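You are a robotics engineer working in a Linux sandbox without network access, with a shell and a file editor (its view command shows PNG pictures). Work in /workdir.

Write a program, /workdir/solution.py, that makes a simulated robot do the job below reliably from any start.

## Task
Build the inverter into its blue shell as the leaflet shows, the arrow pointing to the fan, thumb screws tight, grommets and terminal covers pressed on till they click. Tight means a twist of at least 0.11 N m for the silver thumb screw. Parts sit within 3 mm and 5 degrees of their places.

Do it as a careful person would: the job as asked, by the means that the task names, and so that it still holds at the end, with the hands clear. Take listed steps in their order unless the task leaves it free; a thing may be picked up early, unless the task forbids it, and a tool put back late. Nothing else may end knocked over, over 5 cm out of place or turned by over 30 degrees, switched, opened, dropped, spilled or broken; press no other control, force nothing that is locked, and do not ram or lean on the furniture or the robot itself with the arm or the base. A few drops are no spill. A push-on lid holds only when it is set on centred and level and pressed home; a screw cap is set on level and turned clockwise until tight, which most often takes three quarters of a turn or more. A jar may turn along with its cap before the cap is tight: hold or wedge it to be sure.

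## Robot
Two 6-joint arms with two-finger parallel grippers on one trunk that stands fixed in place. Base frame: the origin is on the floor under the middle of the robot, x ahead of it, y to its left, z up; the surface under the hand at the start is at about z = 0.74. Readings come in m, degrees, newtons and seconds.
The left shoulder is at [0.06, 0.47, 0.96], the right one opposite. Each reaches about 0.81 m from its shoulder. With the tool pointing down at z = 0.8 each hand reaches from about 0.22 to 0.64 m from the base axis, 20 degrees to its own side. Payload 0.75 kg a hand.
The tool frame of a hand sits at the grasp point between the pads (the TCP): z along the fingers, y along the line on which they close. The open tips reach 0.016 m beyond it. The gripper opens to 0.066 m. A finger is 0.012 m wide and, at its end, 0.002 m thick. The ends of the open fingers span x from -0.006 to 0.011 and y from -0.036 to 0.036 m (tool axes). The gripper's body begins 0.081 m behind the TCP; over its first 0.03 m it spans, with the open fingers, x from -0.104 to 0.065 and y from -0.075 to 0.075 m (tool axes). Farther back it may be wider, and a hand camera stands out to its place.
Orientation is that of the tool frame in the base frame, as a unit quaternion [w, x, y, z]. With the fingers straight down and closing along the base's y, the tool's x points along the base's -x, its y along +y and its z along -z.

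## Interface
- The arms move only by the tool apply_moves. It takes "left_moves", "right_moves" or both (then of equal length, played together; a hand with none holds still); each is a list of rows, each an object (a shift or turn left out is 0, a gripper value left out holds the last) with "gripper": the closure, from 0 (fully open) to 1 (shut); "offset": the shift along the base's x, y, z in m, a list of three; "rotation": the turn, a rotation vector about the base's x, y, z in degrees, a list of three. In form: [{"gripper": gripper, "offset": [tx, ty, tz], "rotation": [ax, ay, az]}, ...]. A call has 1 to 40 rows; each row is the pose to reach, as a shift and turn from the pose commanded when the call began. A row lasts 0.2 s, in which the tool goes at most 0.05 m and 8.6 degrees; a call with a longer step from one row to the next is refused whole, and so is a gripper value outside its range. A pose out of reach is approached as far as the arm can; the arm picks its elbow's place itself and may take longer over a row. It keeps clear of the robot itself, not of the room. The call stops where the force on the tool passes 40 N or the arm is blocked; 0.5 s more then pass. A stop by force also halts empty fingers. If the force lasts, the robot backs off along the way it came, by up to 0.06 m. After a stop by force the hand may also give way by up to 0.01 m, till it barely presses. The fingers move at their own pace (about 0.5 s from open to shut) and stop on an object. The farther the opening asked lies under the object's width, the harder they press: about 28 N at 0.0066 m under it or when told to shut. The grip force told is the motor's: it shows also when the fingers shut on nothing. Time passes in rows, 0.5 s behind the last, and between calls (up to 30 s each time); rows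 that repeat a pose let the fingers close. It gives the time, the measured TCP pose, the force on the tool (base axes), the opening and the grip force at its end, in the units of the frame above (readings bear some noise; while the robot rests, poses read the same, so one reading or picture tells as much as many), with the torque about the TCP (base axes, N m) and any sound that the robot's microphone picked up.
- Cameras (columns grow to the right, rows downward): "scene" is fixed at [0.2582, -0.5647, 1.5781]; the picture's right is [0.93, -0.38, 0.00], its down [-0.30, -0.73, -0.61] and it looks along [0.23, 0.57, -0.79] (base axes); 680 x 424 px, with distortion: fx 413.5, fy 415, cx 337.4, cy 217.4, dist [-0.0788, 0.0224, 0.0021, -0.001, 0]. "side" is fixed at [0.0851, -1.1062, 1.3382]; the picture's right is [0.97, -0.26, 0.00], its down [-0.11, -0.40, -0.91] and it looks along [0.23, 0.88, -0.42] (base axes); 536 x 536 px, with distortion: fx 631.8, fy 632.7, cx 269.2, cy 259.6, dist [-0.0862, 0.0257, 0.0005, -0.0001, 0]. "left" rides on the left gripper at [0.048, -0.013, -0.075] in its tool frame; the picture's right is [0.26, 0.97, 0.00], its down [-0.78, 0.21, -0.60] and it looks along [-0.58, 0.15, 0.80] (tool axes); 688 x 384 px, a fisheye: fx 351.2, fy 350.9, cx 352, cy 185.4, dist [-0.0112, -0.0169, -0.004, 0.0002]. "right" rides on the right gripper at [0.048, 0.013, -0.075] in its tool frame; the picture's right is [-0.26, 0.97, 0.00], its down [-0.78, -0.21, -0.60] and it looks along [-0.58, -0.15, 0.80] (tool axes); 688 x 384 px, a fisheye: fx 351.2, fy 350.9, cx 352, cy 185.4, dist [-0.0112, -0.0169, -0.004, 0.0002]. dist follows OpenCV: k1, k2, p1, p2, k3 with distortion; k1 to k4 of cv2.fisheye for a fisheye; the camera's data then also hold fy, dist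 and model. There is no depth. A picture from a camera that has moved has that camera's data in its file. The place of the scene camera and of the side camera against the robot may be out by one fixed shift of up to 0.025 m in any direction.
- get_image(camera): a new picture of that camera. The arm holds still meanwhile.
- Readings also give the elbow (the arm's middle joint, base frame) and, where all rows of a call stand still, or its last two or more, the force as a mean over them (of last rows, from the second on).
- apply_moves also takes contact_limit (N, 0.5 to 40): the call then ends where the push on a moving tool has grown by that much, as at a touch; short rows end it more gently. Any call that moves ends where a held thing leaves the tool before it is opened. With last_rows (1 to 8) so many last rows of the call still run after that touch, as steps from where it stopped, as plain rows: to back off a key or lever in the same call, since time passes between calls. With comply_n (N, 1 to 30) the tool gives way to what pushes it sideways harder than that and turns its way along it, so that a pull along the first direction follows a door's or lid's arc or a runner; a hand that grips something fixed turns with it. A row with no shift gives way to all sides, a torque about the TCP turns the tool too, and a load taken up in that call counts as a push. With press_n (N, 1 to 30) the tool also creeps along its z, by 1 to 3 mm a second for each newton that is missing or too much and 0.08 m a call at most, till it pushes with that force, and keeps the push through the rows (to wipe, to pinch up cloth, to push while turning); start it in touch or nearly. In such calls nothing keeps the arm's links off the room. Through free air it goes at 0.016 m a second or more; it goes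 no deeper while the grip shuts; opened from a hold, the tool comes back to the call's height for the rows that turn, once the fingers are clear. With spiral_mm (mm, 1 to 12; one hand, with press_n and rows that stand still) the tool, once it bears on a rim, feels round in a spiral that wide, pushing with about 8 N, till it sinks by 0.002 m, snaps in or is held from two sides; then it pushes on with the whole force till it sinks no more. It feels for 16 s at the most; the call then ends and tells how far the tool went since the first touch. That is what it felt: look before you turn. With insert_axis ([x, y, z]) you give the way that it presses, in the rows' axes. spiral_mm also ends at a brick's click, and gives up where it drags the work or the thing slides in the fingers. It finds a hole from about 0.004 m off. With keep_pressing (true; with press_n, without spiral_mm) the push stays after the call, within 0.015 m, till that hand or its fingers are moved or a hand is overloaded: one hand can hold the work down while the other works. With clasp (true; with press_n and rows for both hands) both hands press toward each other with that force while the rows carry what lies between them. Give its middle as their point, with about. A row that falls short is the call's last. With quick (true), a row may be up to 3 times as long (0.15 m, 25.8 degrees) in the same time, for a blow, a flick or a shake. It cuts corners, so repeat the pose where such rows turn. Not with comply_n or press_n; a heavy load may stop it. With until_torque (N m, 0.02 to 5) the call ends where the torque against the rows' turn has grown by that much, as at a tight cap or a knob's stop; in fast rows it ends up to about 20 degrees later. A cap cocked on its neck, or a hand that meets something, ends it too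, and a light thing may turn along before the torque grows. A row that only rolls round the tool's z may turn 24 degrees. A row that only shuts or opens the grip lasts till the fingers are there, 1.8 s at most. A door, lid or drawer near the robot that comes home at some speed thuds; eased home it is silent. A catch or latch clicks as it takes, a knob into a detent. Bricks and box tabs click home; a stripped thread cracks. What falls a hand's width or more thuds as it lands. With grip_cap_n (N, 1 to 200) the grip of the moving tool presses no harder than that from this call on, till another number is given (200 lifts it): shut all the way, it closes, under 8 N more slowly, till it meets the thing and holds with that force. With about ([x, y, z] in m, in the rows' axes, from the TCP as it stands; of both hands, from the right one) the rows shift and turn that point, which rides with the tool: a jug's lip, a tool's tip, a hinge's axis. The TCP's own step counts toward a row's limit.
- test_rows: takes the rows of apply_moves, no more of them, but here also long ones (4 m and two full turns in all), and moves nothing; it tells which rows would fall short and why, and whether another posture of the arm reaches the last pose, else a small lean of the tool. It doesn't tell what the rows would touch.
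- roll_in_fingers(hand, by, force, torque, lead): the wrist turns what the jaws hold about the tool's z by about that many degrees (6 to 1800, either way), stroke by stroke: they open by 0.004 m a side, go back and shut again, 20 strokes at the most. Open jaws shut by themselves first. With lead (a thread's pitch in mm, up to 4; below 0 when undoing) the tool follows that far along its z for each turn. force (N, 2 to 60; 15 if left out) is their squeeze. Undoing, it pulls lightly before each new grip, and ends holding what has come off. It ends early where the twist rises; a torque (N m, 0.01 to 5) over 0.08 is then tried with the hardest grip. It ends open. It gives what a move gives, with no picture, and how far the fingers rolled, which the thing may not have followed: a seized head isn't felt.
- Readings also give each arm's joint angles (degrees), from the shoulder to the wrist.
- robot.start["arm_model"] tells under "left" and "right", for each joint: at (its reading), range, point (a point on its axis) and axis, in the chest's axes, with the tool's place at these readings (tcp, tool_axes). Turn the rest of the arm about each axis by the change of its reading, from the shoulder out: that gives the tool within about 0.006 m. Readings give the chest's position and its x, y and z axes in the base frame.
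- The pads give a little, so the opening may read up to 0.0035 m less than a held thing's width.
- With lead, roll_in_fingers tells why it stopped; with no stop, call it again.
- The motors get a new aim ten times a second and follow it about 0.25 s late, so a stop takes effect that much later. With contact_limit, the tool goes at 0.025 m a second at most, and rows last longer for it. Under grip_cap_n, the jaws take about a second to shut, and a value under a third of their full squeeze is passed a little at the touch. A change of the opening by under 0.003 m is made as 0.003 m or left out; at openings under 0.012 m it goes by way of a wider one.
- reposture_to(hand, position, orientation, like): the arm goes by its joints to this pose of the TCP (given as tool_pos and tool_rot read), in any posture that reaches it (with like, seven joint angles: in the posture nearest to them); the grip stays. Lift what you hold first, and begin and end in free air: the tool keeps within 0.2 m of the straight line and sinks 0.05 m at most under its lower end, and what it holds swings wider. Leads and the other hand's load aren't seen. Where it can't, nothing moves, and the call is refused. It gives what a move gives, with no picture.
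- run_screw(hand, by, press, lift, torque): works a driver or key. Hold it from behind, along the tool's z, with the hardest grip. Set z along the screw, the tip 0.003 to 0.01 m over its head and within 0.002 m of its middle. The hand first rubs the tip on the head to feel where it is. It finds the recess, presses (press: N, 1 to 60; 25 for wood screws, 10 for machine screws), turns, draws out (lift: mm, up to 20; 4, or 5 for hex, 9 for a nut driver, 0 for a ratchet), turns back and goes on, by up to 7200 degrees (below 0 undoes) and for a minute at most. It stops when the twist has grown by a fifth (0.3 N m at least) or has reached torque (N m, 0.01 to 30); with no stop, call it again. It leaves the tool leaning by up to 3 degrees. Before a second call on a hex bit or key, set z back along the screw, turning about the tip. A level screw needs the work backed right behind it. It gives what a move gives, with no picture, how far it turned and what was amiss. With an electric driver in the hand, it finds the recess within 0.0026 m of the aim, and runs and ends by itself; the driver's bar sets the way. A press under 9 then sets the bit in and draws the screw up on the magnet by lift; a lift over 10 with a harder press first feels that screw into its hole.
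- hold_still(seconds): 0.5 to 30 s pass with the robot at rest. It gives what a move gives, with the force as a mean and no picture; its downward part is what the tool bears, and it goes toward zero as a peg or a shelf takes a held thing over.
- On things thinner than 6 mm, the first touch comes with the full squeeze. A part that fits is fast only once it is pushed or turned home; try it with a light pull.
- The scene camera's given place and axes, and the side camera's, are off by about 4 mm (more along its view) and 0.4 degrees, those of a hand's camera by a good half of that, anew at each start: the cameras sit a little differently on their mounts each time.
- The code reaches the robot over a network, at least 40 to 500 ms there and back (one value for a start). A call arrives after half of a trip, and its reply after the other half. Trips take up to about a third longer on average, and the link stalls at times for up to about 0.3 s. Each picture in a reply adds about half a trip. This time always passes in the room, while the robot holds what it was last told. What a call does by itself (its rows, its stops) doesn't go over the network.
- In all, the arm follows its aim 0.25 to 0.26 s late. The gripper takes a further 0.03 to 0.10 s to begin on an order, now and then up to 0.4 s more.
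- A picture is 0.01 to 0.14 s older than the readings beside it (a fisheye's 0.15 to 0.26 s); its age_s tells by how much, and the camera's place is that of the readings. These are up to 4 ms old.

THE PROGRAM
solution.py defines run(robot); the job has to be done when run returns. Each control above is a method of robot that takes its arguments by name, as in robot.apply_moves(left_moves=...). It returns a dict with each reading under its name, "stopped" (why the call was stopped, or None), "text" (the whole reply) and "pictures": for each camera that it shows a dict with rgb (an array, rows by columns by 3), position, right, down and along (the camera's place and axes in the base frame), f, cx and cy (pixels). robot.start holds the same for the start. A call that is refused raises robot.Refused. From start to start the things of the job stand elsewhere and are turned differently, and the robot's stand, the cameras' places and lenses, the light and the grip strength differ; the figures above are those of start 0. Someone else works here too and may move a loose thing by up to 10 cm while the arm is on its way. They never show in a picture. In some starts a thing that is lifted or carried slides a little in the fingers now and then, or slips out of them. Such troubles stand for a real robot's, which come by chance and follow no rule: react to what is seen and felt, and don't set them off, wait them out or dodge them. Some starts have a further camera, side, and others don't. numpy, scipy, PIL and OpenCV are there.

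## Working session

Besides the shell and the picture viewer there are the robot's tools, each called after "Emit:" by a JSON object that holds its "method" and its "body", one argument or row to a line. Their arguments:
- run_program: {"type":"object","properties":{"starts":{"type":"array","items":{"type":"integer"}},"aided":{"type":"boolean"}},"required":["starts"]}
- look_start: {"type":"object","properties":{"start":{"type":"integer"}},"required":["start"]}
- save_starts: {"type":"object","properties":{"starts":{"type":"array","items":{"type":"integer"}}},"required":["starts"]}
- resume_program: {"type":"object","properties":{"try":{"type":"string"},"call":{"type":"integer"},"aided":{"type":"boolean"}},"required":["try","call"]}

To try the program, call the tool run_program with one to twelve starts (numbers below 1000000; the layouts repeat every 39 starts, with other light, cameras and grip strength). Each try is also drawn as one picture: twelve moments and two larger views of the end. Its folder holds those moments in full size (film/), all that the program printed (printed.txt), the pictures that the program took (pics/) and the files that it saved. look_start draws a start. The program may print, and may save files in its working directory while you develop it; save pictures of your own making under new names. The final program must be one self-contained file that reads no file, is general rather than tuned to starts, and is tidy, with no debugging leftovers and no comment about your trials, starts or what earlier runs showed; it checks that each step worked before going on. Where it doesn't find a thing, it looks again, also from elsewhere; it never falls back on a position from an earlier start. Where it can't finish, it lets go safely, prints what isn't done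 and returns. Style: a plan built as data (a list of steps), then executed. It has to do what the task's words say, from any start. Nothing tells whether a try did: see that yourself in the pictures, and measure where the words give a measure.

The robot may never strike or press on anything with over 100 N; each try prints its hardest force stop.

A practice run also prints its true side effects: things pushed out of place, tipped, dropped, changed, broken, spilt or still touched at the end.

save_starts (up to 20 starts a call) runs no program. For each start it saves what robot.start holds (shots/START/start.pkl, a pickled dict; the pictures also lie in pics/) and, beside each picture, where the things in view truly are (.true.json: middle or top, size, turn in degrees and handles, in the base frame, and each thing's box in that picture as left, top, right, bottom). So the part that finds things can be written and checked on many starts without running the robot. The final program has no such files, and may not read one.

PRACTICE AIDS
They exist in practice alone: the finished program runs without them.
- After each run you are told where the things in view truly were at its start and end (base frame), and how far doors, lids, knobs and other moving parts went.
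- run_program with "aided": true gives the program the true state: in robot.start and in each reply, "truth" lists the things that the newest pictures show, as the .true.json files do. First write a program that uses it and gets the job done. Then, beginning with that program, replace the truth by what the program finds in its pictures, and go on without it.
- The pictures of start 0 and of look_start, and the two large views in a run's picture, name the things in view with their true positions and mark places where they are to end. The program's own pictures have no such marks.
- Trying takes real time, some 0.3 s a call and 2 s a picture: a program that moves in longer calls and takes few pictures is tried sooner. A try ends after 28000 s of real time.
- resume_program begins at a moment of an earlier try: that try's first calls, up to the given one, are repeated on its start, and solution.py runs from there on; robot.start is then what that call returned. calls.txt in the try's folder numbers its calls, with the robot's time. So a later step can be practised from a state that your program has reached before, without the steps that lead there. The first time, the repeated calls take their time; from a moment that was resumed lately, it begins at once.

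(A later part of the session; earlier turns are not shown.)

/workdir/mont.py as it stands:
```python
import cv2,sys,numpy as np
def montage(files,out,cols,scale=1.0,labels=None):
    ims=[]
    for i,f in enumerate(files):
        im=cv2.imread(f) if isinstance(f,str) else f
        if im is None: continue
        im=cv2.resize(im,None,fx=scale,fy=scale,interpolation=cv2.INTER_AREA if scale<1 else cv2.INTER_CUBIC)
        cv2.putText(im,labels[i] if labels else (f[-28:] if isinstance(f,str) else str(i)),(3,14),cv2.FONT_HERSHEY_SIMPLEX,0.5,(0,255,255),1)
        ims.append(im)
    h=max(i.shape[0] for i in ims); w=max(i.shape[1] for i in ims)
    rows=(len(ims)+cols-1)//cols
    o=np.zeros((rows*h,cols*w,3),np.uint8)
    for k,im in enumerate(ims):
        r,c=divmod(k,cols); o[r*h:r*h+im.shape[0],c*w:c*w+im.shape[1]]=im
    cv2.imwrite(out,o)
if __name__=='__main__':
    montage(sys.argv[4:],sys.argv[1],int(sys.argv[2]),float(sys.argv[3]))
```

```bash
cd /workdir && cat src/g_world.py src/h_arm.py
```

```text
# ---------------------------------------------------------------- what is known of where things are

class Belief:
    """The joint covariance of the errors of all frames (an extended Kalman filter)."""

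    def __init__(self):
        self.frames, self.P = [], np.zeros((0, 0))

    def learn(self, slope, before, change, after):
        """Take in that a twist with this slope and the covariance `before` was found to be `change`, within `after`."""
        gain = self.P @ slope.T @ np.linalg.inv(before)
        self.P = self.P - gain @ (before - after) @ gain.T
        self.P = (self.P + self.P.T) / 2
        for frame, step in zip(self.frames, (gain @ change).reshape(-1, 6)):
            frame.correct(step)


class Frame:
    """An uncertain pose `T` in a parent frame, or in the base frame. Its error is a twist in its own axes."""

    def __init__(self, belief, parent, T, spread):
        self.belief, self.parent, self.T = belief, parent, T
        self.slot = slice(len(belief.P), len(belief.P) + 6)
        belief.frames.append(self)
        belief.P = block_diag(belief.P, spread)

    @property
    def pose(self):
        return self.parent.pose @ self.T if self.parent else self.T

    def slope(self, against=None):
        """How the errors of all frames show in this one's pose, or in its pose against another frame."""
        H = adjoint(inv(self.T)) @ self.parent.slope() if self.parent else np.zeros((6, len(self.belief.P)))
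        H[:, self.slot] += np.eye(6)
        return H - adjoint(inv(self.pose) @ against.pose) @ against.slope() if against else H

    def spread(self, against=None):
        H = self.slope(against)
        return H @ self.belief.P @ H.T

    def correct(self, step):
        self.T = self.T @ untwist(step)

    def loosen(self, spread, kept=1.0):
        """Let the frame have moved by `spread`, keeping only a share of its earlier error."""
        P = self.belief.P
        P[self.slot] *= kept
        P[:, self.slot] *= kept
        P[self.slot, self.slot] += spread

    def put(self, parent, T, spread):
        self.parent, self.T = parent, T
        self.loosen(spread, 0.0)

    def attach(self, parent):
        """From now on ride with another frame."""
        A = np.eye(len(self.belief.P))
        A[self.slot] = self.slope(parent)
        self.belief.P = A @ self.belief.P @ A.T
        self.T = inv(parent.pose) @ self.pose if parent else self.pose
        self.parent = parent


class Joints(Frame):
    """The tool's pose by the joints' readings `q`, each of which is off by an unknown `offset`."""

    def __init__(self, belief, chain, q):
        super().__init__(belief, None, None, np.diag(np.array([1.0, 0.5, 0.7, 2.5, 1.2, 2.5]) ** 2))
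        self.chain, self.q, self.offset = chain, q, np.zeros(6)

    @property
    def pose(self):
        return self.chain.forward(self.q + self.offset)

    def slope(self, against=None):
        H = np.zeros((6, len(self.belief.P)))
        H[:, self.slot] = adjoint(pose(R=self.pose[:3, :3].T)) @ self.chain.jacobian(self.q + self.offset)
        return H

    def correct(self, step):
        self.offset = self.offset + step


class Thing(Frame):
    def __init__(self, belief, name, shape):
        super().__init__(belief, None, shift(z=-1), doubt(0, 0))
        self.name, self.shape = name, shape

    def level_doubt(self, mm, degrees):
        """A covariance in the thing's own axes from spreads along and about the base's axes."""
        return carried(pose(R=self.pose[:3, :3].T), doubt(mm, degrees))

    def rest_at(self, T, mm=10.0, degrees=8.0):
        """Take the thing to stand about here, level and at a known height."""
        self.parent, self.T = None, T
        self.put(None, T, self.level_doubt([mm, mm, 0.3], [0.15, 0.15, degrees]))


def measure(view, frame, shape, hidden_by=(), least=0.4, floor=doubt(0.15, 0.12)):
    """Fit a shape where its frame is believed to be, and learn from the fit if that is a good one.

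    Returns the fit, and whether it was believed.
    """
    view.T = view.frame.pose
    guess, slope = frame.pose, frame.slope(view.frame)
    spread = slope @ frame.belief.P @ slope.T + floor
    points = shape.corners[::max(1, len(shape.corners) // 24)]
    sway = np.sqrt([np.trace(carried(shift(*-p), spread)[:3, :3]) for p in points])
    pixels = np.median(sway * view.f[0] / np.linalg.norm(apply(guess, points) - view.T[:3, 3], axis=1))
    reaches = [r for r in (40, 28, 20, 14, 10) if r < 2.5 * pixels] + [6, 4, 2, 2]
    fit = fit_shape(view, shape, guess, spread, reaches, hidden_by)
    change = twist(inv(guess) @ fit.T)
    believed = fit.cover >= least and fit.seen >= 12 and change @ np.linalg.solve(spread, change) < 30
    if believed:
        frame.belief.learn(slope, spread, change, fit.spread)
        view.T = view.frame.pose
    return fit, believed


# ---------------------------------------------------------------- driving an arm

STIFFNESS = np.array([2.4, 4.6, 4.0, 0.7, 2.3, 0.15])  # N m for each degree
JUMP = np.array([0.18, 0.2, 0.3, 0.25, 0.45, 0.35])  # degrees by which each joint slips as it breaks free
FINGER_TRAVEL = 66.0
CHANCE = np.random.default_rng(0)


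class Trouble(Exception):
    """Something went otherwise than planned."""


class Arm:
    """One arm. `q` is where its joints are read, `aim` where they were told to go, `tool` where the fingers truly are."""

    def __init__(self, robot, side, belief):
        self.robot, self.side, self.chain = robot, side, Chain(side)
        self.joints = Joints(belief, self.chain, np.delete(robot.start[side + "_joint angles"], 2))
        self.tool = Frame(belief, self.joints, np.eye(4), doubt(0.8, 0.3))
        self.read(robot.start)
        mount = inv(self.chain.forward(self.q)) @ View(robot.start["pictures"][side]).T
        self.camera = Frame(belief, self.tool, mount, doubt([2.5, 2.5, 4.0], 0.25))
        self.aim, self.aim_known = self.q.copy(), False
        self.bias, self.drag = np.zeros(6), np.zeros(6)
        self.load = None

    @property
    def q(self):
        return self.joints.q

    def read(self, reply):
        self.reply = reply
        self.gap = reply[self.side + "_finger_gap"] / MM
        self.force = np.array(reply[self.side + "_contact_force"])
        w, x, y, z = reply[self.side + "_tool_rot"]
        self.note(pose(reply[self.side + "_tool_pos"], Rotation.from_quat([x, y, z, w]).as_matrix()),
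                  np.delete(reply[self.side + "_joint angles"], 2))

    def note(self, T, q):
        """Take in the tool's pose as read. What the offsets leave unexplained fades as the posture changes."""
        for _ in range(2):
            J = self.chain.jacobian(q) / np.array([1e-4] * 3 + [1e-3] * 3)[:, None]
            now = self.chain.forward(q)
            miss = np.r_[(T - now)[:3, 3] / 1e-4, now[:3, :3] @ twist(inv(now) @ T)[3:] / 1e-3]
            q = q + np.linalg.solve(J.T @ J + np.eye(6) / 0.1 ** 2, J.T @ miss)
        moved = norm((q - self.q) * (1, 1, 1, 0.5, 0.5, 0.3))
        kept = np.exp(-moved / 40)
        self.tool.T = untwist(kept * twist(self.tool.T))
        self.tool.loosen((1 - kept ** 2) * doubt(0.9, 0.35) + min(1.0, moved) * doubt(0.12, 0.05), kept)
        self.joints.q = q

    def joints_for(self, T, like=None):
        """The readings at which the fingers truly have the pose T, or None."""
        q = self.chain.inverse(T @ inv(self.tool.T), (self.q if like is None else like) + self.joints.offset)
        return None if q is None else q - self.joints.offset

    def pose_at(self, q):
        return self.chain.forward(q + self.joints.offset) @ self.tool.T

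    # ---- moving

    def lead(self, q, strain):
        """The aim that holds joints at q against weight, with a share of each one's friction (-1 to 1) taken up."""
        sag, friction = lag(self.chain, q)
        return q - sag - self.bias + (friction + self.drag) * strain

    def aims_for(self, path):
        """The aims that take the joints along a path, and leave them at its end with no strain."""
        aims, q, strain = [], self.q, np.zeros(6)
        for goal in path:
            strain, q = np.clip(strain + (goal - q) / 0.1, -1, 1), goal
            aims.append(self.lead(goal, strain))
        return aims + [aims[-1], self.lead(q, 0)]

    def rows_for(self, aims):
        first, rows = self.chain.forward(self.aim), []
        for T in map(self.chain.forward, aims):
            rows.append({"offset": (T - first)[:3, 3].tolist(), "rotation": np.degrees(twist(T @ inv(first))[3:]).tolist()})
        return rows

    def play(self, aims, gap=None, **options):
        """Send joint aims as rows, splitting those that are too long. Returns why the call was stopped, if it was."""
        steps = []
        for a, b in zip([self.aim] + list(aims), aims):
            metres, degrees = gap_between(self.chain.forward(a), self.chain.forward(b))
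            rows = max(metres / 0.046, degrees / 8.0) if (a - b)[:5].any() else abs(a - b)[5] / 22.0
            steps += list(np.linspace(a, b, 2 + int(rows))[1:])
        while steps:
            now, steps = steps[:40], steps[40:]
            rows = self.rows_for(now)
            if gap is not None:
                rows = [dict(row, gripper=float(np.clip(1 - gap / FINGER_TRAVEL, 0, 1))) for row in rows]
            self.read(self.robot.apply_moves(**{self.side + "_moves": rows}, **options))
            self.aim = np.array(now[-1])
            if self.reply["stopped"]:
                self.lose_aim()
                return self.reply["stopped"]
        return None

    def lose_aim(self):
        self.aim, self.aim_known = self.lead(self.q, 0), False

    def steer(self, path, gap=None, free=True):
        """Take the joints along a path. In free air, what they fall short by is allowed for from then on."""
        start = self.q
        stopped = self.play(self.aims_for(path), gap)
        if free and not stopped:
            late = path[-1] - ([start] + list(path))[len(path) // 2]
            sure = (np.abs(late) > 0.3) & (late * (path[-1] - start) > 0)
            miss = self.q - path[-1]
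            self.bias += np.where(sure, np.where(np.abs(miss) > 0.4, 0.8, 0.35) * miss, 0)
        return stopped

    def line(self, goal, pace=0.025):
        """Joints along the straight line to a pose, slowing towards its end. None where the line leaves the reach."""
        start = self.tool.pose
        metres, degrees = gap_between(start, goal)
        whole = left = max(metres, degrees * 4 * MM, 0.1 * MM)
        path = [self.q]
        while left > 0 and path[-1] is not None:
            left = max(0.0, left - np.clip(0.45 * left, 0.8 * MM, pace))
            path.append(self.joints_for(blend(start, goal, 1 - left / whole), path[-1]))
        return None if path[-1] is None else path[1:]

    def glide(self, goal, gap=None, pace=0.025, free=True):
        path = self.line(goal, pace)
        if path is None:
            raise Trouble("a move is out of the %s arm's reach" % self.side)
        return self.steer(path, gap, free)

    def leverage(self, spot):
        """The twist of a frame on the tool for each degree of each joint, and the joint that best moves it along its z."""
        J = adjoint(inv(self.tool.T @ spot)) @ self.joints.slope()[:, self.joints.slot]
        return J, max((0, 1, 2, 4), key=lambda j: abs(unit(J[:3, j])[2]))

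    def nudge(self, step):
        """Move joints by a little, and learn from how far they got."""
        goal, way = self.q + step, np.sign(step)
        count = int(np.clip(np.abs(step).max() / 0.25, 1, 5))
        self.play([self.lead(q, way) for q in np.linspace(self.q, goal, count + 1)[1:]] + [self.lead(goal, way), self.lead(goal, 0)])
        miss = np.clip(self.q - goal, -1, 1) * np.abs(way)
        self.bias += 0.35 * miss
        self.drag = np.clip(self.drag - 0.25 * miss * way, -0.15, 0.8)

    def settle(self, goal, spot, slack, short=0.0, tries=10):
        """Bring a frame on the tool to `short` above its goal, on the arc by which `advance` goes there.

        `slack` is the miss that will do, in mm and degrees. Joints slip by jumps, so this takes some tries.
        Returns the miss that is left, in units of the slack.
        """
        scale = np.r_[np.array(slack[:3]) * MM, np.radians(slack[3:])]
        for k in range(tries + 1):
            J, joint = self.leverage(spot)
            slide = np.eye(6) - np.outer(J[:, joint] / J[2, joint] * (1, 1, 0, 1, 1, 1), np.eye(6)[2]) * (short > 0)
            miss = (slide @ twist(inv(self.tool.pose @ spot) @ goal) + (0, 0, short, 0, 0, 0)) / scale
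            if np.abs(miss).max() < 1 + 0.1 * k or k == tries:
                return np.abs(miss).max()
            J = slide @ J / scale[:, None]
            moving = CHANCE.random((3000, 6)) < 0.5
            A = J * moving[:, None]
            steps = np.linalg.solve(A.transpose(0, 2, 1) @ A + 0.3 * np.eye(6), (miss @ A)[..., None])[..., 0]
            steps += moving * CHANCE.normal(size=steps.shape) * JUMP * CHANCE.random((len(steps), 1))
            steps[np.abs(steps) < 0.7 * JUMP] = 0
            cost = ((miss - steps @ J.T) ** 2).sum(axis=1) + (steps != 0) @ (0.2 * JUMP * np.linalg.norm(J, axis=0)) ** 2
            self.nudge(steps[np.argmin(cost + 0.3 * (steps ** 2).sum(axis=1) + 1e3 * ~steps.any(axis=1))])

    def advance(self, spot, distance):
        """Move a frame on the tool down its z by one joint alone, which keeps it truest."""
        J, joint = self.leverage(spot)
        self.play(self.aims_for(np.linspace(self.q, self.q - np.eye(6)[joint] * distance / J[2, joint], 4)[1:]))

    def swing_to(self, q):
        """Go to joints through free air by an absolute order, after which the aim is known."""
        aim = self.lead(q, np.clip((q - self.q) / 0.5, -1, 1))
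        T = self.chain.forward(aim)
        x, y, z, w = Rotation.from_matrix(T[:3, :3]).as_quat()
        self.read(self.robot.reposture_to(hand=self.side, position=T[:3, 3].tolist(), orientation=[w, x, y, z],
                                          like=np.insert(aim, 2, 0).tolist()))
        self.aim, self.aim_known = aim, True

    def grip(self, gap, **options):
        """Open or shut the fingers to a gap in mm."""
        self.play([self.aim] * 2, gap, **options)

    def yielding(self, force, point):
        """By how many degrees the aims must lead the joints for a force (base axes) at a point of the tool (tool axes)."""
        J = np.degrees(self.chain.jacobian(self.q + self.joints.offset))
        return J.T @ np.r_[force, np.cross(self.tool.pose[:3, :3] @ point, force)] / STIFFNESS

    # ---- seeing

    def take(self, picture):
        """A picture of this hand's camera, placed as well as is known, with the fingers masked."""
        view = View(picture)
        view.frame, view.T = self.camera, self.camera.pose
        width, height = view.size
        rays = view.rays(np.stack(np.meshgrid(np.arange(1, width, 3), np.arange(1, height, 3)), -1))
        own = self.camera.T
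        hidden = (fingers(round(self.gap * 2) / 2).cast(own[:3, 3], rays @ own[:3, :3].T)[1] >= 0) | (rays[:, 2] < 0.5)
        hidden = cv2.resize(hidden.reshape((height + 1) // 3, -1).astype(np.uint8), (width, height), interpolation=cv2.INTER_NEAREST)
        view.clear = 1 - cv2.dilate(hidden, np.ones((5, 5), np.uint8))
        return view

    def look(self):
        return self.take(self.robot.get_image(camera=self.side)["pictures"][self.side])

    def sight_fingers(self, picture):
        """Find how the camera sits on the hand from the open fingers in its picture."""
        view = View(picture, self.camera.pose)
        view.frame = self.camera
        return measure(view, self.tool, fingers(round(self.gap * 2) / 2), floor=doubt(0.1, 0.1), least=0.3)
```

```bash
cd /workdir && cat src/i_cell.py src/j_grasp.py src/k_skill.py build.py dev.py
```

```text
# ---------------------------------------------------------------- the robot at its bench

PINCH = np.array([4, 0, 16]) * MM  # the middle of the fingertips' ends, in the tool frame
EASY = np.array([30, 10, 80, 0, 80, 0])


def pointing(arm, p, tilt=0.0, roll=0.0):
    """A tool pose at p, pointing down and leaning away from the arm's shoulder."""
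    return pose(p) @ turn(Z, heading(np.array(p) - arm.chain.shoulder)) @ turn(Y, -tilt) @ POINTING_DOWN @ turn(Z, roll)


class Cell:
    """The arms, the things, and the ways of the hands between them."""

    def __init__(self, robot):
        self.robot, self.belief, self.things = robot, Belief(), []
        self.arms = [Arm(robot, side, self.belief) for side in ("left", "right")]

    def add(self, name, shape):
        self.things.append(Thing(self.belief, name, shape))
        return self.things[-1]

    def observe(self, arm):
        """Take a picture and measure all things near the hand in it. Returns it with the fits that were believed."""
        view = arm.look()
        eye = view.T[:3, 3]
        near = [t for t in self.things if norm(apply(t.pose, t.shape.middle) - eye) < 0.3 + t.shape.radius]
        view.fits, view.missed = {}, {}
        for thing in sorted(near, key=lambda t: (t is not arm.load, -t.shape.radius)):
            middle = apply(thing.pose, thing.shape.middle)
            if angle_between(middle - eye, view.T[:3, 2]) < 60 + np.degrees(thing.shape.radius / norm(middle - eye)):
                fit, believed = measure(view, thing, thing.shape, self.screening(thing, eye))
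                (view.fits if believed else view.missed)[thing] = fit
        return view

    def screening(self, thing, eye):
        """The things that may stand between the eye and this one."""
        ray = apply(thing.pose, thing.shape.middle) - eye
        screens = []
        for other in self.things:
            to = apply(other.pose, other.shape.middle) - eye
            if other is not thing and norm(to - ray * np.clip(to @ ray / (ray @ ray), 0, 1)) < other.shape.radius + thing.shape.radius:
                screens.append((other.shape, other.pose))
        return screens

    def scenery(self, without=()):
        """The shapes and poses of all that a hand may run into."""
        return [(t.shape, t.pose) for t in self.things if t not in without] + [(DECK, np.eye(4))]

    def route(self, arm, goal, gap):
        """Joints by which the hand and its load get to a goal through free air."""
        scenery = self.scenery([arm.load])
        load = [(arm.load.shape, arm.load.T)] if arm.load else []
        pieces = hand(max(gap, arm.gap)) + load

        def room_at(q):
            return room(pieces, arm.pose_at(q), scenery, 0.02)

        def raised(q, height):
            T = arm.pose_at(q)
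            inward = unit((arm.chain.shoulder - T[:3, 3]) * (1, 1, 0))
            tries = (arm.joints_for(pose(height * (Z + k * inward)) @ T, q) for k in (0, 0.4, 0.8, -0.6))
            return next((r for r in tries if r is not None and room_at(r) > min(0.012, room_at(q))), q)

        start, best = arm.q, (-1.0, None)
        ends = room_at(start), room_at(goal)
        tops = [arm.pose_at(q)[2, 3] for q in (start, goal)]
        for level, via in [(z, []) for z in (0, 0.83, 0.86, 0.89, 0.93, 0.98)] + [(z, [EASY]) for z in (0.9, 1.0)]:
            stops = [raised(q, level - z) if level > z + 0.01 else q for q, z in zip((start, goal), tops)]
            path = spaced(arm, [start, stops[0]] + [np.r_[(start + goal)[0] / 2, q[1:3] - 15, q[3:5], (start + goal)[5] / 2] for q in via]
                          + [stops[1], goal])
            worst = 1.0
            for k, q in enumerate(path[:-1]):
                need = min(0.015, ends[0] + 0.002 * k, ends[1] + 0.002 * (len(path) - 2 - k)) - MM
                worst = min(worst, room_at(q) - need)
                if worst < best[0]:
                    break
            if worst >= 0:
                return path
            best = max(best, (worst, path), key=lambda pair: pair[0])
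        if best[0] < -0.008:
            raise Trouble("the %s hand has no free way" % arm.side)
        return best[1]

    def travel(self, arm, goal, gap=None):
        """Take a hand to joints, round all that is known to be in the way."""
        for other in self.arms:
            if other is not arm and other.load is None:
                self.park(other)
        if not arm.aim_known:
            arm.swing_to(arm.q)
        stopped = arm.steer(self.route(arm, goal, gap or arm.gap), gap)
        if stopped:
            raise Trouble("the %s hand was stopped on its way: %s" % (arm.side, stopped))

    def park(self, arm):
        home = arm.joints_for(pointing(arm, (0.33, -0.43 * arm.chain.sense, 0.98)), EASY)
        if np.abs(arm.q - home)[:5].max() > 5:
            if not arm.aim_known:
                arm.swing_to(arm.q)
            arm.steer(self.route(arm, np.r_[home[:5], arm.q[5] / 2], arm.gap))


def hand(gap):
    return [(fingers(round(gap)), np.eye(4)), (HAND_BODY, np.eye(4))]


def room(pieces, T, scenery, far=0.01):
    """How far the pieces (shapes and their poses in a frame at T) keep from the scenery and the bench top, up to `far`."""
    for shape, own in pieces:
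        at = T @ own
        far = min(far, apply(at, shape.corners)[:, 2].min() - TABLE)
        for other, there in scenery:
            if far < -0.01:
                return far
            far = min(far, separation(shape, at, other, there, max(far, 0.0)))
    return far


def spaced(arm, stops):
    """Joints in steps of one row along straight runs between the stops, easing off at both ends."""
    stops = np.array(stops)
    fine = np.vstack([np.linspace(a, b, 8, endpoint=False) for a, b in zip(stops, stops[1:])] + [stops[-1]])
    poses = [arm.chain.forward(q) for q in fine]
    rows = np.cumsum([0] + [max(np.divide(gap_between(a, b), (0.035, 7.0))) + 1e-6 for a, b in zip(poses, poses[1:])])
    marks = np.r_[np.linspace(0, rows[-1], int(rows[-1]) + 2)[1:]]
    last = marks[-1] - (marks[-2] if len(marks) > 1 else 0)
    marks = np.r_[marks[0] / 3, marks[:-1], marks[-1] - last * np.array([0.45, 0.15, 0])]
    return list(np.array([np.interp(marks, rows, column) for column in fine.T]).T)


# ---------------------------------------------------------------- choosing grasps

Grasp = namedtuple("Grasp", "T width opening cost")  # T: the tool's pose in the part's frame
Stance = namedtuple("Stance", "cost pose q")  # pose: the part's
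Way = namedtuple("Way", "cost arm grasp pick place")


def pinches(point, closing, width, depth, tilts=(0,), spare=12, cost=0.0, down=-Z):
    """Grasps of a spot that is `width` mm across, the fingertips `depth` mm past it, at tilts about the closing line."""
    return [Grasp(pose(np.array(point) * MM, np.c_[np.cross(y, down), y, down]) @ turn(Y, tilt) @ pose(depth * MM * Z - PINCH),
                  width, min(width + spare, FINGER_TRAVEL), cost)
            for y in (closing, -closing) for tilt in tilts]


def spins(T, count):
    """The poses that look the same for a part with that many like sides about its z."""
    return [T @ turn(Z, 360 * k / count) for k in range(count)]


def effort(q, T):
    """How much harder than at ease it is to work at these joints."""
    over = np.maximum(0, [(45 - q[2]) / 22, (q[2] - 145) / 15, (35 - q[4]) / 18, (q[4] - 105) / 12,
                          (abs(q[3]) - 70) / 60, (abs(q[5]) - 130) / 30])
    return over @ over + (angle_between(T[:3, 2], -Z) / 50) ** 2


def stances(arm, grasp, poses):
    """The poses of a part at which an arm reaches a grasp on it, the easiest first."""
    found = []
    for at in poses:
        T = at @ grasp.T
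        q = arm.joints_for(T, EASY) if T[2, 2] < -0.35 else None
        if q is not None:
            found.append(Stance(effort(q, T), at, q))
    return sorted(found, key=lambda s: s.cost)


def crowding(arm, grasp, stance, scenery, back):
    """The cost of what stands near the open hand at a stance and on its way back from there; infinite if it touches."""
    T = stance.pose @ grasp.T
    pieces = hand(grasp.opening)
    least = room(pieces[:1], T, scenery, 0.006)
    if least < 0.001 or arm.joints_for(pose(0.04 * back) @ T, stance.q) is None:
        return np.inf
    least = min([least] + [room(pieces[:1], pose(d * back) @ T, scenery, 0.006) for d in (0.008, 0.02, 0.04)])
    body = room(pieces[1:], T, scenery, 0.012)
    return np.inf if least < 0.001 or body < 0 else ((0.006 - least) / 0.004) ** 2 + ((0.012 - body) / 0.012) ** 2


def best_stance(found, extra, limit=np.inf):
    """The best of some stances once a further cost is counted that is dear to reckon."""
    best = Stance(limit, None, None)
    for stance in found:
        if stance.cost >= best.cost - 0.15:
            break
        cost = stance.cost + extra(stance)
        if cost < best.cost:
            best = stance._replace(cost=cost)
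    return best if best.pose is not None else None


def best_way(cell, thing, grasps, starts, goals, arms=None, back=Z, scenery=None, limit=np.inf):
    """The easiest way to take a thing from one of the poses `starts` to one of `goals` in one grasp, or None."""
    scenery = cell.scenery([thing]) if scenery is None else scenery
    options = []
    for arm, grasp in itertools.product(arms or cell.arms, grasps):
        picks = stances(arm, grasp, starts)
        places = stances(arm, grasp, goals) if picks else []
        if places:
            options.append((grasp.cost + picks[0].cost + places[0].cost, arm, grasp, picks, places))
    best = Way(limit, None, None, None, None)
    for least, arm, grasp, picks, places in sorted(options, key=lambda o: o[0]):
        if least >= best.cost - 0.1:
            break
        pick = best_stance(picks, lambda s: crowding(arm, grasp, s, scenery, -(s.pose @ grasp.T)[:3, 2]),
                           best.cost - grasp.cost - places[0].cost)
        place = pick and best_stance(places, lambda s: crowding(arm, grasp, s, scenery, back), best.cost - grasp.cost - pick.cost)
        if place:
            best = Way(grasp.cost + pick.cost + place.cost, arm, grasp, pick, place)
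    return best if best.arm else None


# ---------------------------------------------------------------- picking up and putting down

def calibrate(cell):
    for arm in cell.arms:
        if not arm.sight_fingers(cell.robot.start["pictures"][arm.side])[1]:
            arm.sight_fingers(cell.robot.get_image(camera=arm.side)["pictures"][arm.side])


def pick(cell, thing, way, lift=0.03, squeeze=0.0):
    """Take hold of a thing and lift it."""
    arm, grasp = way.arm, way.grasp
    spin = inv(thing.pose) @ way.pick.pose

    def goal(short):
        return thing.pose @ spin @ grasp.T @ shift(z=-short)

    cell.travel(arm, arm.joints_for(goal(0.04), way.pick.q), grasp.opening)
    cell.observe(arm)
    arm.glide(goal(0.015))
    cell.observe(arm)
    tips = pose(PINCH) @ turn(X, 180)
    arm.glide(goal(0), pace=0.006, free=False)
    arm.settle(goal(0) @ tips, tips, (1.0, 1.0, 0.7, 1.5, 1.5, 1.5), tries=4)
    arm.grip(squeeze)
    now = twist(inv(grasp.T @ pose(PINCH)) @ inv(thing.pose @ spin) @ arm.tool.pose @ pose(PINCH)) * (1, 0, 1, 0, 1, 0)
    held = pose(PINCH) @ inv(untwist(now)) @ inv(grasp.T @ pose(PINCH)) @ inv(spin)
    thing.put(arm.tool, held, carried(inv(held) @ pose(PINCH), doubt([1.2, 0.4, 1.2], [1.5, 3, 1.5])))
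    arm.load = thing
    arm.glide(shift(z=lift) @ arm.tool.pose, pace=0.012, free=False)
    cell.observe(arm)
    return spin


def let_go(cell, arm, gap, back, parent=None, spread=doubt(1.5, 2.0)):
    thing = arm.load
    arm.grip(gap)
    thing.attach(parent)
    thing.loosen(spread)
    arm.load, arm.bias, arm.drag = None, np.zeros(6), np.zeros(6)
    arm.glide(pose(back) @ arm.tool.pose, pace=0.012, free=False)
import sys,glob
"""build.py [extra files]: concatenates src/*.py (all, or those before the letter given as -x) and extras into solution.py"""
args=sys.argv[1:]; upto='z'
if args and args[0].startswith('-'): upto=args.pop(0)[1]
s=''.join(open(f).read() for f in sorted(glob.glob('/workdir/src/*.py')) if f.split('/')[-1][0]<=upto)
for a in args: s+='\n\n'+open(a).read()
if args: s='import os; os.environ["OMP_NUM_THREADS"]=os.environ["OPENBLAS_NUM_THREADS"]="1"\n'+s
open('/workdir/solution.py','w').write(s); compile(s,'solution.py','exec'); print(len(s.splitlines()),'lines')
import os; os.environ["OMP_NUM_THREADS"]=os.environ["OPENBLAS_NUM_THREADS"]="1"
import pickle,glob,json,os,sys,time
for _f in sorted(glob.glob('/workdir/src/*.py')): exec(compile(open(_f).read(),_f,'exec'))
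from mont import montage
np.set_printoptions(linewidth=200,precision=2,suppress=True)
def load(run,name='log'): return pickle.load(open(glob.glob(f'/workdir/runs/{run}*/{name}.pkl')[0],'rb'))
def overlay(view,items,scale=2,crop=None,gamma=0.75):
    im=(255*(view.rgb[:,:,::-1]/255.)**gamma).astype(np.uint8)
    im=cv2.resize(im,None,fx=scale,fy=scale,interpolation=cv2.INTER_CUBIC)
    cols=[(0,0,255),(0,255,0),(255,0,255),(0,255,255),(255,255,0)]
    for k,(shape,T) in enumerate(items):
        Tc=inv(view.T)@T
        idx=shape.outline(inv(Tc)[:3,3]); P=apply(Tc,shape.samples[idx,:3]); uv=view.pixels(P[P[:,2]>.01])
        for u,v in (uv+.5)*scale-.5:
            if -5<u<1e4 and -5<v<1e4: cv2.circle(im,(int(round(u)),int(round(v))),0 if scale<2.5 else 1,cols[k%5],-1)
    if crop is not None:
        x0,y0,x1,y1=[int(c*scale) for c in crop]; im=im[y0:y1,x0:x1]
    return np.ascontiguousarray(im)
def crop_at(v,p,half=50,scale=3,items=()):
    u,w=np.clip(v.project(np.array(p)).astype(int),half,v.size-half)
    return overlay(v,items,scale,(u-half,w-half,u+half,w+half))
def rect(v,F,o,ax,ay,x,y,res=5,gamma=.6,step=10):
    xs=np.arange(x[0],x[1],1/res); ys=np.arange(y[1],y[0],-1/res); P=np.array(o)+xs[None,:,None]*np.array(ax)+ys[:,None,None]*np.array(ay)
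    uv=v.project(apply(F,P*MM)).astype(np.float32); im=cv2.remap(v.rgb[:,:,::-1].copy(),uv[...,0],uv[...,1],cv2.INTER_CUBIC); im=(255*(im/255.)**gamma).astype(np.uint8)
    for a in range(-400,400,step):
        for b in range(-400,400,step):
            if x[0]<a<x[1] and y[0]<b<y[1]: cv2.circle(im,(int((a-x[0])*res),int((y[1]-b)*res)),1,(0,255,255),-1)
        if x[0]<a<x[1]: cv2.putText(im,str(a),(int((a-x[0])*res)-10,im.shape[0]-4),0,.35,(0,255,0),1)
        if y[0]<a<y[1]: cv2.putText(im,str(a),(1,int((y[1]-a)*res)+4),0,.35,(0,255,0),1)
    return im
def tune(make,params,obs,fixed=(),rounds=(4,3,2,2),prior=1.0,verbose=True):
    """obs: list of dict(view,T,spread[,guess,extra]); joint fit of the dims and each pose (Schur)"""
    P=dict(params); names=[k for k in P if k not in fixed]; P0=dict(P)
    for o in obs: o.setdefault('guess',o['T'].copy())
    for reach in rounds:
        H=np.eye(len(names))/prior**2/25; b=np.array([P0[k]-P[k] for k in names])/prior**2/25; cov=[]
        sh=make(**P); S=sh.samples; D=[]
        for k in names:
            s2=make(**{**P,k:P[k]+0.01}); d=np.zeros((len(S),3))
            for si,(a,c) in enumerate(zip(sh.solids,s2.solids)):
                dc=(c.corners-a.corners)/0.01
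                if not np.abs(dc).max()>1e-9 or not a.drawn: continue
                rows=np.flatnonzero(S[:,13]==si); j=0
                for e in a.edges:
                    cnt=max(1,round(norm(e[1]-e[0])/sh.spacing)); t=((np.arange(cnt)+.5)/cnt)[:,None]
                    i0=np.abs(a.corners-e[0]).sum(1).argmin(); i1=np.abs(a.corners-e[1]).sum(1).argmin()
                    d[rows[j:j+cnt]]=dc[i0]*(1-t)+dc[i1]*t; j+=cnt
            D.append(d)
        D=np.array(D)
        for o in obs:
            v=o['view']
            f=fit_shape(v,sh,o['guess'],o['spread'],(reach,),start=o['T'],hidden_by=o.get('hid',())); o['T']=f.T; o['cover']=f.cover; cov.append(f.cover)
            sa=inv(v.T)@f.T; e=find_edges(v,sh,sa,reach,[(a,inv(v.T)@b_) for a,b_ in o.get('hid',())])
            if len(e.index)<6: continue
            miss,J=edge_misfit(v,sa,e); sc=max(.6,reach/3); w=e.weights/(1+(miss/sc)**2)**2
            Jd=np.einsum('knj,nj->nk',D[:,e.index],J[:,:3])
            pr=np.linalg.inv(o['spread']); A=pr+J.T@(w[:,None]*J); B=J.T@(w[:,None]*Jd); g=J.T@(w*miss)-pr@twist(inv(o['guess'])@f.T)
            H+=Jd.T@(w[:,None]*Jd)-B.T@np.linalg.solve(A,B); b+=Jd.T@(w*miss)-B.T@np.linalg.solve(A,g)
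        st=np.linalg.solve(H,b)
        for k,s in zip(names,st): P[k]+=s
    sd=np.sqrt(np.diag(np.linalg.inv(H)))
    if verbose: print('cover',np.round(np.percentile(cov,[0,10,50,90]),2),', '.join(f'{k}={P[k]:.2f}'+(f'(±{s:.1f})' if s>.15 else '') for k,s in zip(names,sd)))
    return P
def read_pic(path):
    p=json.load(open(path[:-3]+'json')); p['rgb']=cv2.imread(path)[:,:,::-1].copy(); return p
def start_of(s): return pickle.load(open(f'/workdir/shots/{s}/start.pkl','rb'))
def obs(run,n):
    d=pickle.load(open(glob.glob(f'/workdir/runs/{run}*/o{n:03d}.pkl')[0],'rb')); p=dict(d['pic']); p['rgb']=cv2.imdecode(p['rgb'],1)
    v=View(p,d['T']); v.things=d['things']; v.gap=d['gap']; v.M=d['M']; v.side=d['side']; v.load=d['load']; v.note=d.get('note'); v.tool=d.get('tool'); v.n=n
    w,h=v.size; rays=v.rays(np.stack(np.meshgrid(np.arange(1,w,3),np.arange(1,h,3)),-1))
    hid=(fingers(round(v.gap*2)/2).cast(v.M[:3,3],rays@v.M[:3,:3].T)[1]>=0)|(rays[:,2]<.5)
    v.clear=1-cv2.dilate(cv2.resize(hid.reshape((h+1)//3,-1).astype(np.uint8),(w,h),interpolation=cv2.INTER_NEAREST),np.ones((5,5),np.uint8)); return v
def all_obs(run): return [obs(run,int(f[-7:-4])) for f in sorted(glob.glob(f'/workdir/runs/{run}*/o???.pkl'))]
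def poses(v,k): return [T for n,T in v.things if n==k]
```

```bash
cd /workdir && cat exp/hook.py exp/aid.py exp/common.py exp/e1.py exp/e2.py exp/e4.py
```

```text
import pickle,time as _time
np.set_printoptions(linewidth=200,precision=2,suppress=True)
SIX=np.array([1e3,1e3,1e3,57.3,57.3,57.3])
NOTE=['']; COUNT=[0]; LOG=open('log.txt','w')
def say(*a):
    print(*a,file=LOG); LOG.flush()
def _overlay(view,items,scale=1.5):
    im=cv2.resize((255*(view.rgb[:,:,::-1]/255.)**.75).astype(np.uint8),None,fx=scale,fy=scale,interpolation=cv2.INTER_CUBIC)
    for shape,T,col in items:
        Tc=inv(view.T)@T; P=apply(Tc,shape.samples[shape.outline(inv(Tc)[:3,3]),:3]); uv=((view.pixels(P[P[:,2]>.01])+.5)*scale).astype(int)
        uv=uv[(uv>=0).all(1)&(uv<im.shape[1::-1]).all(1)]; im[uv[:,1],uv[:,0]]=col
    return im
_observe=Cell.observe
def observe(self,arm,*a,**k):
    before={t:t.pose for t in self.things}; tool=arm.tool.pose
    v=_observe(self,arm,*a,**k); COUNT[0]+=1
    im=_overlay(v,[(t.shape,t.pose,(0,255,255) if t is arm.load else (0,255,0)) for t in v.fits]+[(t.shape,t.pose,(0,0,255)) for t in v.missed])
    cv2.putText(im,f'{COUNT[0]} {NOTE[0]} t={arm.reply["time"]} gap={arm.gap:.1f}',(5,im.shape[0]-8),0,.6,(255,255,255),1); cv2.imwrite(f'o{COUNT[0]:03d}.jpg',im,[1,88])
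    def mv(t): return norm((apply(inv(arm.tool.pose)@t.pose,t.shape.middle)-apply(inv(tool)@before[t],t.shape.middle)))*1e3
    say(f' o{COUNT[0]} {arm.side[0]} '+' '.join(f'{t.name}:{f.cover:.2f}/{mv(t):.1f}' for t,f in v.fits.items() if t in before)+' | '+' '.join(f'{t.name}:{f.cover:.2f}({f.seen})' for t,f in v.missed.items() if f.seen>12))
    pickle.dump(dict(T=v.T,M=arm.camera.T,gap=arm.gap,side=arm.side,things=[(t.name,t.pose) for t in self.things],note=NOTE[0],tool=arm.tool.pose,load=arm.load and self.things.index(arm.load),pic=CALLS['pic']),open(f'o{COUNT[0]:03d}.pkl','wb')) if KEEP else 0
    return v
Cell.observe=observe
KEEP=True; CALLS={}
_take=Arm.take
def take(self,picture): CALLS['pic']=dict(picture,rgb=cv2.imencode('.webp',picture['rgb'],[64,101])[1]); return _take(self,picture)
Arm.take=take
_read=Arm.read
def read(self,reply):
    _read(self,reply); known=('time','left','right','chest')
    extra=[l for l in reply['text'].split('\n') if l and not l.startswith(known)]
    extra=[l for l in extra if not l.startswith('stops so far')]
    if extra and reply['time']>0: say('   !!',reply['time'],' | '.join(extra)[:400])
Arm.read=read
def note(*a): NOTE[0]=' '.join(str(x) for x in a); say('==',NOTE[0])

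_settle=Arm.settle
def settle(self,goal,spot,slack,short=0.0,**k):
    t0=self.reply['time']; N[0]=0; r=_settle(self,goal,spot,slack,short,**k); say(f'  settle n={N[0]} left={r:.2f}',-twist(inv(self.tool.pose@spot)@goal)*SIX); return r
Arm.settle=settle; N=[0]; _nudge=Arm.nudge
def nudge(self,step):
    q=self.q; _nudge(self,step); N[0]+=1; NUD.write(' '.join(f'{x:.3f}' for x in np.r_[N[0],step,self.q-q,self.bias,self.drag])+'\n'); NUD.flush()
Arm.nudge=nudge; NUD=open('nudges.txt','w')

_steer=Arm.steer; STE=open('steers.txt','w')
def steer(self,path,*a,**k):
    q=self.q; b=self.bias.copy(); d=self.drag.copy(); r=_steer(self,path,*a,**k); late=path[-1]-([q]+list(path))[len(path)//2]
    STE.write(self.side+' '+(self.load.name if self.load else '-')+' '+' '.join(f'{x:.3f}' for x in np.r_[path[-1],late,self.q-path[-1],b,d])+'\n'); STE.flush(); return r
Arm.steer=steer

def watch(robot):
    g=robot.get_image
    def get_image(**k):
        r=g(**k); CALLS['truth']=r.get('truth',[]); return r
    try: robot.get_image=get_image
    except Exception as e: say('cannot wrap',e)
def true_near(name,p):
    c=[t for t in CALLS.get('truth',[]) if name in t['name']]
    if not c: return None
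    t=min(c,key=lambda t:norm(np.array(t['centre'])-p[:3])); return t['centre'],t['yaw'],t['tilt']
def true_pose(t):
    """pose of a part's own frame from a truth entry (resting parts)"""
    n=t['name']; F=flat(*t['centre'][:2],t['yaw']); lo,hi=t['foot_top_z']
    if 'fan' in n: return F@shift(0,.0055,.003)
    if 'outlet' in n: return F@shift(0,-.006,.003)
    if 'board' in n: return F@turn(Z,-90)
    if 'liner' in n or 'upper' in n: return F@shift(z=lo-TABLE)
    if 'pad' in n: return F@shift(z=t['centre'][2]-TABLE)@turn(X,t['tilt'])
    if 'grommet' in n: return F@shift(z=lo-TABLE+.0127)
    if 'cover' in n: return F@shift(z=.0095)
    if 'screw' in n: return F@shift(-.0065,0,.0074)@turn(Y,-90)
    return F
KINDS={'lower':lower_shell,'upper':upper_shell,'fan':fan_end,'outlet':outlet_end,'board':circuit_board,'liner':liner,'pad':pad,'grommet':grommet,'screw':screw,'cover':lambda:cover('black')}
def kind_of(t): return [k for k in KINDS if k in t['name']][0]
def setup(robot):
    if 'left' not in robot.start.get('pictures',{}) or 'right' not in robot.start['pictures']:
        seen={}; pics={}
        for c in ('scene','left','right'):
            r=robot.get_image(camera=c); pics.update(r['pictures']); seen.update({(t['name'],tuple(t['centre'])):t for t in r['truth']})
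        for h in ('left','right'): r=robot.apply_moves(**{h+'_moves':[{'gripper':0}]*3})
        for c in ('left','right'): pics.update(robot.get_image(camera=c)['pictures'])
        robot.start=dict(r,pictures=pics,truth=list(seen.values()))
    cell=Cell(robot); calibrate(cell); P={}
    for t in robot.start['truth']:
        k=kind_of(t); th=cell.add(k,KINDS[k]()); th.rest_at(true_pose(t),5,.1 if k in('grommet','cover') else 2); P.setdefault(k,[]).append(th)
        if k in('fan','outlet'): th.loosen(doubt(1,[3,.3,.3]))
        if k=='pad': th.loosen(doubt(1,[10,.3,.3]))
        if k=='liner': th.loosen(doubt(1,.3))
    dx,dy=P['liner'][0].pose[:2,3]-(.475,.295)
    for n,f,T in (('strip',strip,flat(.31+dx,.02+dy,90)),('rack',rack,flat(.52+dx,-.2385+dy)),('stand',stand,flat(.51+dx,.295+dy,-90))):
        P[n]=[cell.add(n,f())]; P[n][0].rest_at(T,5,1)
    
    for a in cell.arms: a.swing_to(a.joints_for(pointing(a,(0.33,-0.43*a.chain.sense,0.98)),EASY))
    note('calib')
    for a in cell.arms:
        cell.observe(a); c=P['lower'][0].pose[:3,3]*[1,1,0]
        for roll,z in ((90,.94),(-60,.91)):
            q=next(q for q in (a.joints_for(pointing(a,c+[0,0,z]+unit(a.chain.shoulder-c)*[k,k,0],15,roll),EASY) for k in (.06,.1,.14,.18)) if q is not None); cell.travel(a,q); cell.observe(a)
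    return cell,P
def state(a,tag=''):
    say(f'  {tag} t={a.reply["time"]} tip={apply(a.tool.pose,PINCH)*1e3} F={a.force} gap={a.gap:.1f} grip={a.reply[a.side+"_grasp_force"]} bias={a.bias} drag={a.drag}')
def rel(th,T): return twist(inv(T)@th.pose)*SIX
def bring(cell,th,way,spin,seat,host,spot,hover,entry,slack,lean=np.eye(4),short=.0025):
    """spot: frame in the part; entry: height of first contact above the seat"""
    a=way.arm
    def goal(h,l=lean): return host.pose@seat@shift(z=h)@l@inv(th.T@spin)
    def where(): return twist(inv(host.pose@seat@spot)@th.pose@spin@spot)*SIX
    S=lambda: th.T@spin@spot
    cell.travel(a,a.joints_for(goal(entry+hover),way.place.q)); cell.observe(a); say('  hover',where())
    a.glide(goal(entry+.006)); say('  glided',where()); cell.observe(a); say('  seen',where())
    for k in range(2):
        a.settle(goal(entry)@S(),S(),slack,short); 
        if k==0: cell.observe(a); say('  seen',where(),'sd',np.sqrt(np.diag(th.spread(host)))*SIX)
    return goal,where,S
def take_for(cell,th,G,starts,seats,host,lift=.03,**k):
    way=best_way(cell,th,G,starts,[host.pose@s for s in seats],**k)
    if not way: say('NO WAY',th.name); return None,None,None
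    seat=inv(host.pose)@way.place.pose
    note(th.name,way.arm.side,round(way.cost,2),way.pick.q.round(),way.place.q.round())
    spin=pick(cell,th,way,lift); state(way.arm,'picked'); say('  inhand',twist(way.grasp.T@th.T@spin)*SIX)
    return way,spin,seat
def weigh(a):
    F=[]; T=a.tool.pose
    for z in (.02,0):
        a.play(a.aims_for(a.line(shift(z=z)@T))[:-1]); F.append(a.force[2])
    say('  weigh',F,np.mean(F))
def run(robot):
    cell,P=setup(robot); shell=P['lower'][0]; L,R=cell.arms
    holes=[shift(a*.07,b*.061,.0085+.0043) for a,b in CORNERS]
    G=pinches((0,0,0),Y,15,3,(0,15,-15,30,-30),spare=10)[:5]
    for n in range(4):
        ways=[(best_way(cell,g,G,spins(g.pose,18),[T for h in holes for T in spins(shell.pose@h,12)]),g) for g in P['grommet']]
        ways=[w for w in ways if w[0]]
        if not ways: break
        way,g=min(ways,key=lambda w:w[0].cost); a=way.arm; P['grommet'].remove(g)
        seat=inv(shell.pose)@way.place.pose; holes=[h for h in holes if norm((h-seat)[:3,3])>.01]
        note('grommet',n,a.side,round(way.cost,2),way.pick.q.round(),way.place.q.round())
        spin=pick(cell,g,way); state(a,'picked'); say('  inhand',twist(way.grasp.T@g.T@spin)*SIX)
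        off=[(0,0),(0,0),(1.5,0),(0,-2)][n]
        def goal(h): return shell.pose@shift(off[0]*MM,off[1]*MM,h)@seat@inv(g.T@spin)
        tip=apply(g.T,(0,0,-.0127))
        def where(): return (apply(inv(shell.pose)@a.tool.pose,tip)-seat[:3,3])*1e3+[0,0,12.7]
        cell.travel(a,a.joints_for(goal(.035),way.place.q)); cell.observe(a); say('  at',where())
        a.glide(goal(.011)); say('  at',where()); cell.observe(a); say('  at',where()); say('  settled',settle(a,goal(.0105),tip,.5),where()); cell.observe(a); say('  at',where())
        if n==0:
            for h in (.008,.006,.004,.002,0):
                a.glide(goal(h),pace=.001,free=False); state(a,f'h={h} {where()}')
            cell.observe(a); base=a.aim
            for F in (5,10,15,20,25,30):
                a.play([base+a.yielding(-F*Z,tip)]*2); state(a,f'F={F} {where()}')
            cell.observe(a); a.play([base]*2)
        else:
            a.read(robot.apply_moves(**{a.side+'_moves':[{}]*3},press_n=20,spiral_mm=3,insert_axis=[0,0,-1])); a.lose_aim(); state(a,f'spiral {where()}'); cell.observe(a); say('  at',where())
        let_go(cell,a,way.grasp.opening,.04*Z,shell); cell.observe(a); say('  result',twist(inv(seat)@g.T@spin)*SIX)
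def run(robot):
    cell,P=setup(robot); shell=P['lower'][0]; L,R=cell.arms
    # liner
    th=P['liner'][0]
    G=[g for x in (0,-30,30) for g in pinches((x,33.6,4),Y,0.8,2.3,(0,15,-15,30,-30),spare=11,cost=abs(x)/60)]
    seats=spins(shift(z=.002),2)
    way,spin,seat=take_for(cell,th,G,spins(th.pose,2),[shift(z=.03)@s for s in seats],shell); a=way.arm; seat=shift(z=-.03)@seat
    lean=shift(y=-.034)@turn(X,6)@shift(y=.034)
    goal,where,tip=bring(cell,th,way,spin,seat,shell,np.zeros(3),.07,.012,lean=lean)
    a.glide(goal(.002),pace=.002,free=False); state(a,f'{where()}'); cell.observe(a)
    a.grip(5); cell.observe(a); let_go(cell,a,5,.06*Z,shell,doubt(2,2)); th.put(shell,seat@inv(spin),doubt([1.5,2,1],[2,1,1.5])); cell.observe(a); say('  result',twist(inv(seat)@th.T@spin)*SIX)
    # board
    th=P['board'][0]
    G=pinches((-22.5,-3.2,47.4),X,43.7,17,(0,15,-15,30,-30),spare=12)
    way,spin,seat=take_for(cell,th,G,[th.pose],[shift(z=.0034)],shell); a=way.arm
    goal,where,tip=bring(cell,th,way,spin,seat,shell,np.zeros(3),.07,.03)
    for h in (.009,.004,.001,-.002):
        a.glide(goal(h),pace=.003,free=False); state(a,f'h={h} {where()}'); cell.observe(a)
    let_go(cell,a,way.grasp.opening,.05*Z,shell,doubt(.7,.5)); cell.observe(a); say('  result',twist(inv(seat)@th.T@spin)*SIX)
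    # pad
    th=P['pad'][0]; cell.travel(L,L.joints_for(pointing(L,th.pose[:3,3]+[-.02,0,.06],10,0),EASY)); cell.observe(L)
    say('pad',th.pose[:3,2])
    if th.pose[2,2]>.97: G=pinches((0,0,1.5),Y,20,2.5,(0,15,-15,30,-30),spare=12)
    else: G=[g for x in (0,) for g in pinches((0,0,0),X,60,2.5,(0,15,-15,30,-30,45,-45),spare=12)]
    way,spin,seat=take_for(cell,th,G,[th.pose@r@s for r in (np.eye(4),turn(X,180)) for s in spins(np.eye(4),2)],[shift(z=.003)@s for s in spins(shift(-.022,.0298,.0524),2)],shell)
    if way:
        a=way.arm; seat=shift(z=-.003)@seat
        goal,where,tip=bring(cell,th,way,spin,seat,shell,np.zeros(3),.03,.005)
        a.glide(goal(0),pace=.002,free=False); state(a,f'{where()}'); cell.observe(a)
        let_go(cell,a,way.grasp.opening,.04*Z,shell); cell.observe(a); say('  result',twist(inv(seat)@th.T@spin)*SIX)
    # shell
    G=pinches((-22,-44.5,29.6),Y,3,17,(0,15,-15,30,-30),spare=12)
    goalT=shift(.07,-.04)@shell.pose@turn(Z,35)
    sc=cell.scenery([shell]+[t for t in cell.things if t.parent is shell])
    way=best_way(cell,shell,G,[shell.pose],[goalT],scenery=sc); a=way.arm
    note('shell',a.side,round(way.cost,2),way.pick.q.round(),way.place.q.round())
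    spin=pick(cell,shell,way,.035); state(a,'picked'); say('  inhand',twist(way.grasp.T@shell.T@spin)*SIX, 'level',rel(shell,flat(*shell.pose[:2,3],heading(shell.pose[:3,0]))))
    a.glide(shift(z=.035)@goalT@inv(shell.T),free=False); cell.observe(a); state(a,f'{rel(shell,goalT)}')
    a.glide(shift(z=-.002)@goalT@inv(shell.T),pace=.004,free=False); cell.observe(a); state(a,f'{rel(shell,goalT)}')
    let_go(cell,a,way.grasp.opening,.06*Z); cell.observe(a); say('  result',rel(shell,goalT))
def run(robot):
    cell,P=setup(robot); shell=P['lower'][0]; L,R=cell.arms
    weigh(R)
    for kind,seat,G in (('fan',shift(-.113,0,.003)@turn(Z,-90),pinches((0,6.1,30),Y,16.6,0,(0,15,-15,30,-30,45,-45),spare=14)),
                        ('outlet',shift(.113,0,.003)@turn(Z,90),pinches((0,6.55,32),Y,24.1,0,(0,15,-15,30,-30,45,-45),spare=14))):
        th=P[kind][0]
        way,spin,seat=take_for(cell,th,G,[th.pose],[seat],shell,.035)
        if not way: continue
        a=way.arm
        goal,where,S=bring(cell,th,way,spin,seat,shell,np.eye(4),.04,.0266,(.35,.7,1.2,1.5,.6,.8))
        a.advance(S(),.0025+.004); state(a,f'advanced {where()}'); cell.observe(a); say('  seen',where())
        for h in (.015,.006,-.001):
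            a.glide(goal(h),pace=.003,free=False); state(a,f'h={h} {where()}'); cell.observe(a); say('  seen',where())
            if where()[2]>h*1e3+6: break
        let_go(cell,a,way.grasp.opening,.05*Z,shell,doubt(1,2)); cell.observe(a); say('  result',twist(inv(seat)@th.T@spin)*SIX)
    th=P['upper'][0]
    G=pinches((0,0,42),Y,41.6,8,(0,15,-15,30,-30),spare=14)
    way,spin,seat=take_for(cell,th,G,spins(th.pose,2),spins(shift(z=.0296),2),shell,.03); a=way.arm; weigh(a)
    goal,where,S=bring(cell,th,way,spin,seat,shell,np.eye(4),.03,.0294,(.6,.35,1.2,1,.5,.25))
    a.advance(S(),.0025+.004); state(a,f'advanced {where()}'); cell.observe(a); say('  seen',where())
    for h in (.015,.006,-.001):
        a.glide(goal(h),pace=.003,free=False); state(a,f'h={h} {where()}'); cell.observe(a); say('  seen',where())
        if where()[2]>h*1e3+6: break
    let_go(cell,a,way.grasp.opening,.05*Z,shell,doubt(1,1)); cell.observe(a); say('  result',twist(inv(seat)@th.T@spin)*SIX)
    for roll in (0,90):
        cell.travel(a,a.joints_for(pointing(a,shell.pose[:3,3]+[-.05,-.05,.13],20,roll),EASY)); cell.observe(a); say('  result',twist(inv(seat)@th.T@spin)*SIX)
```

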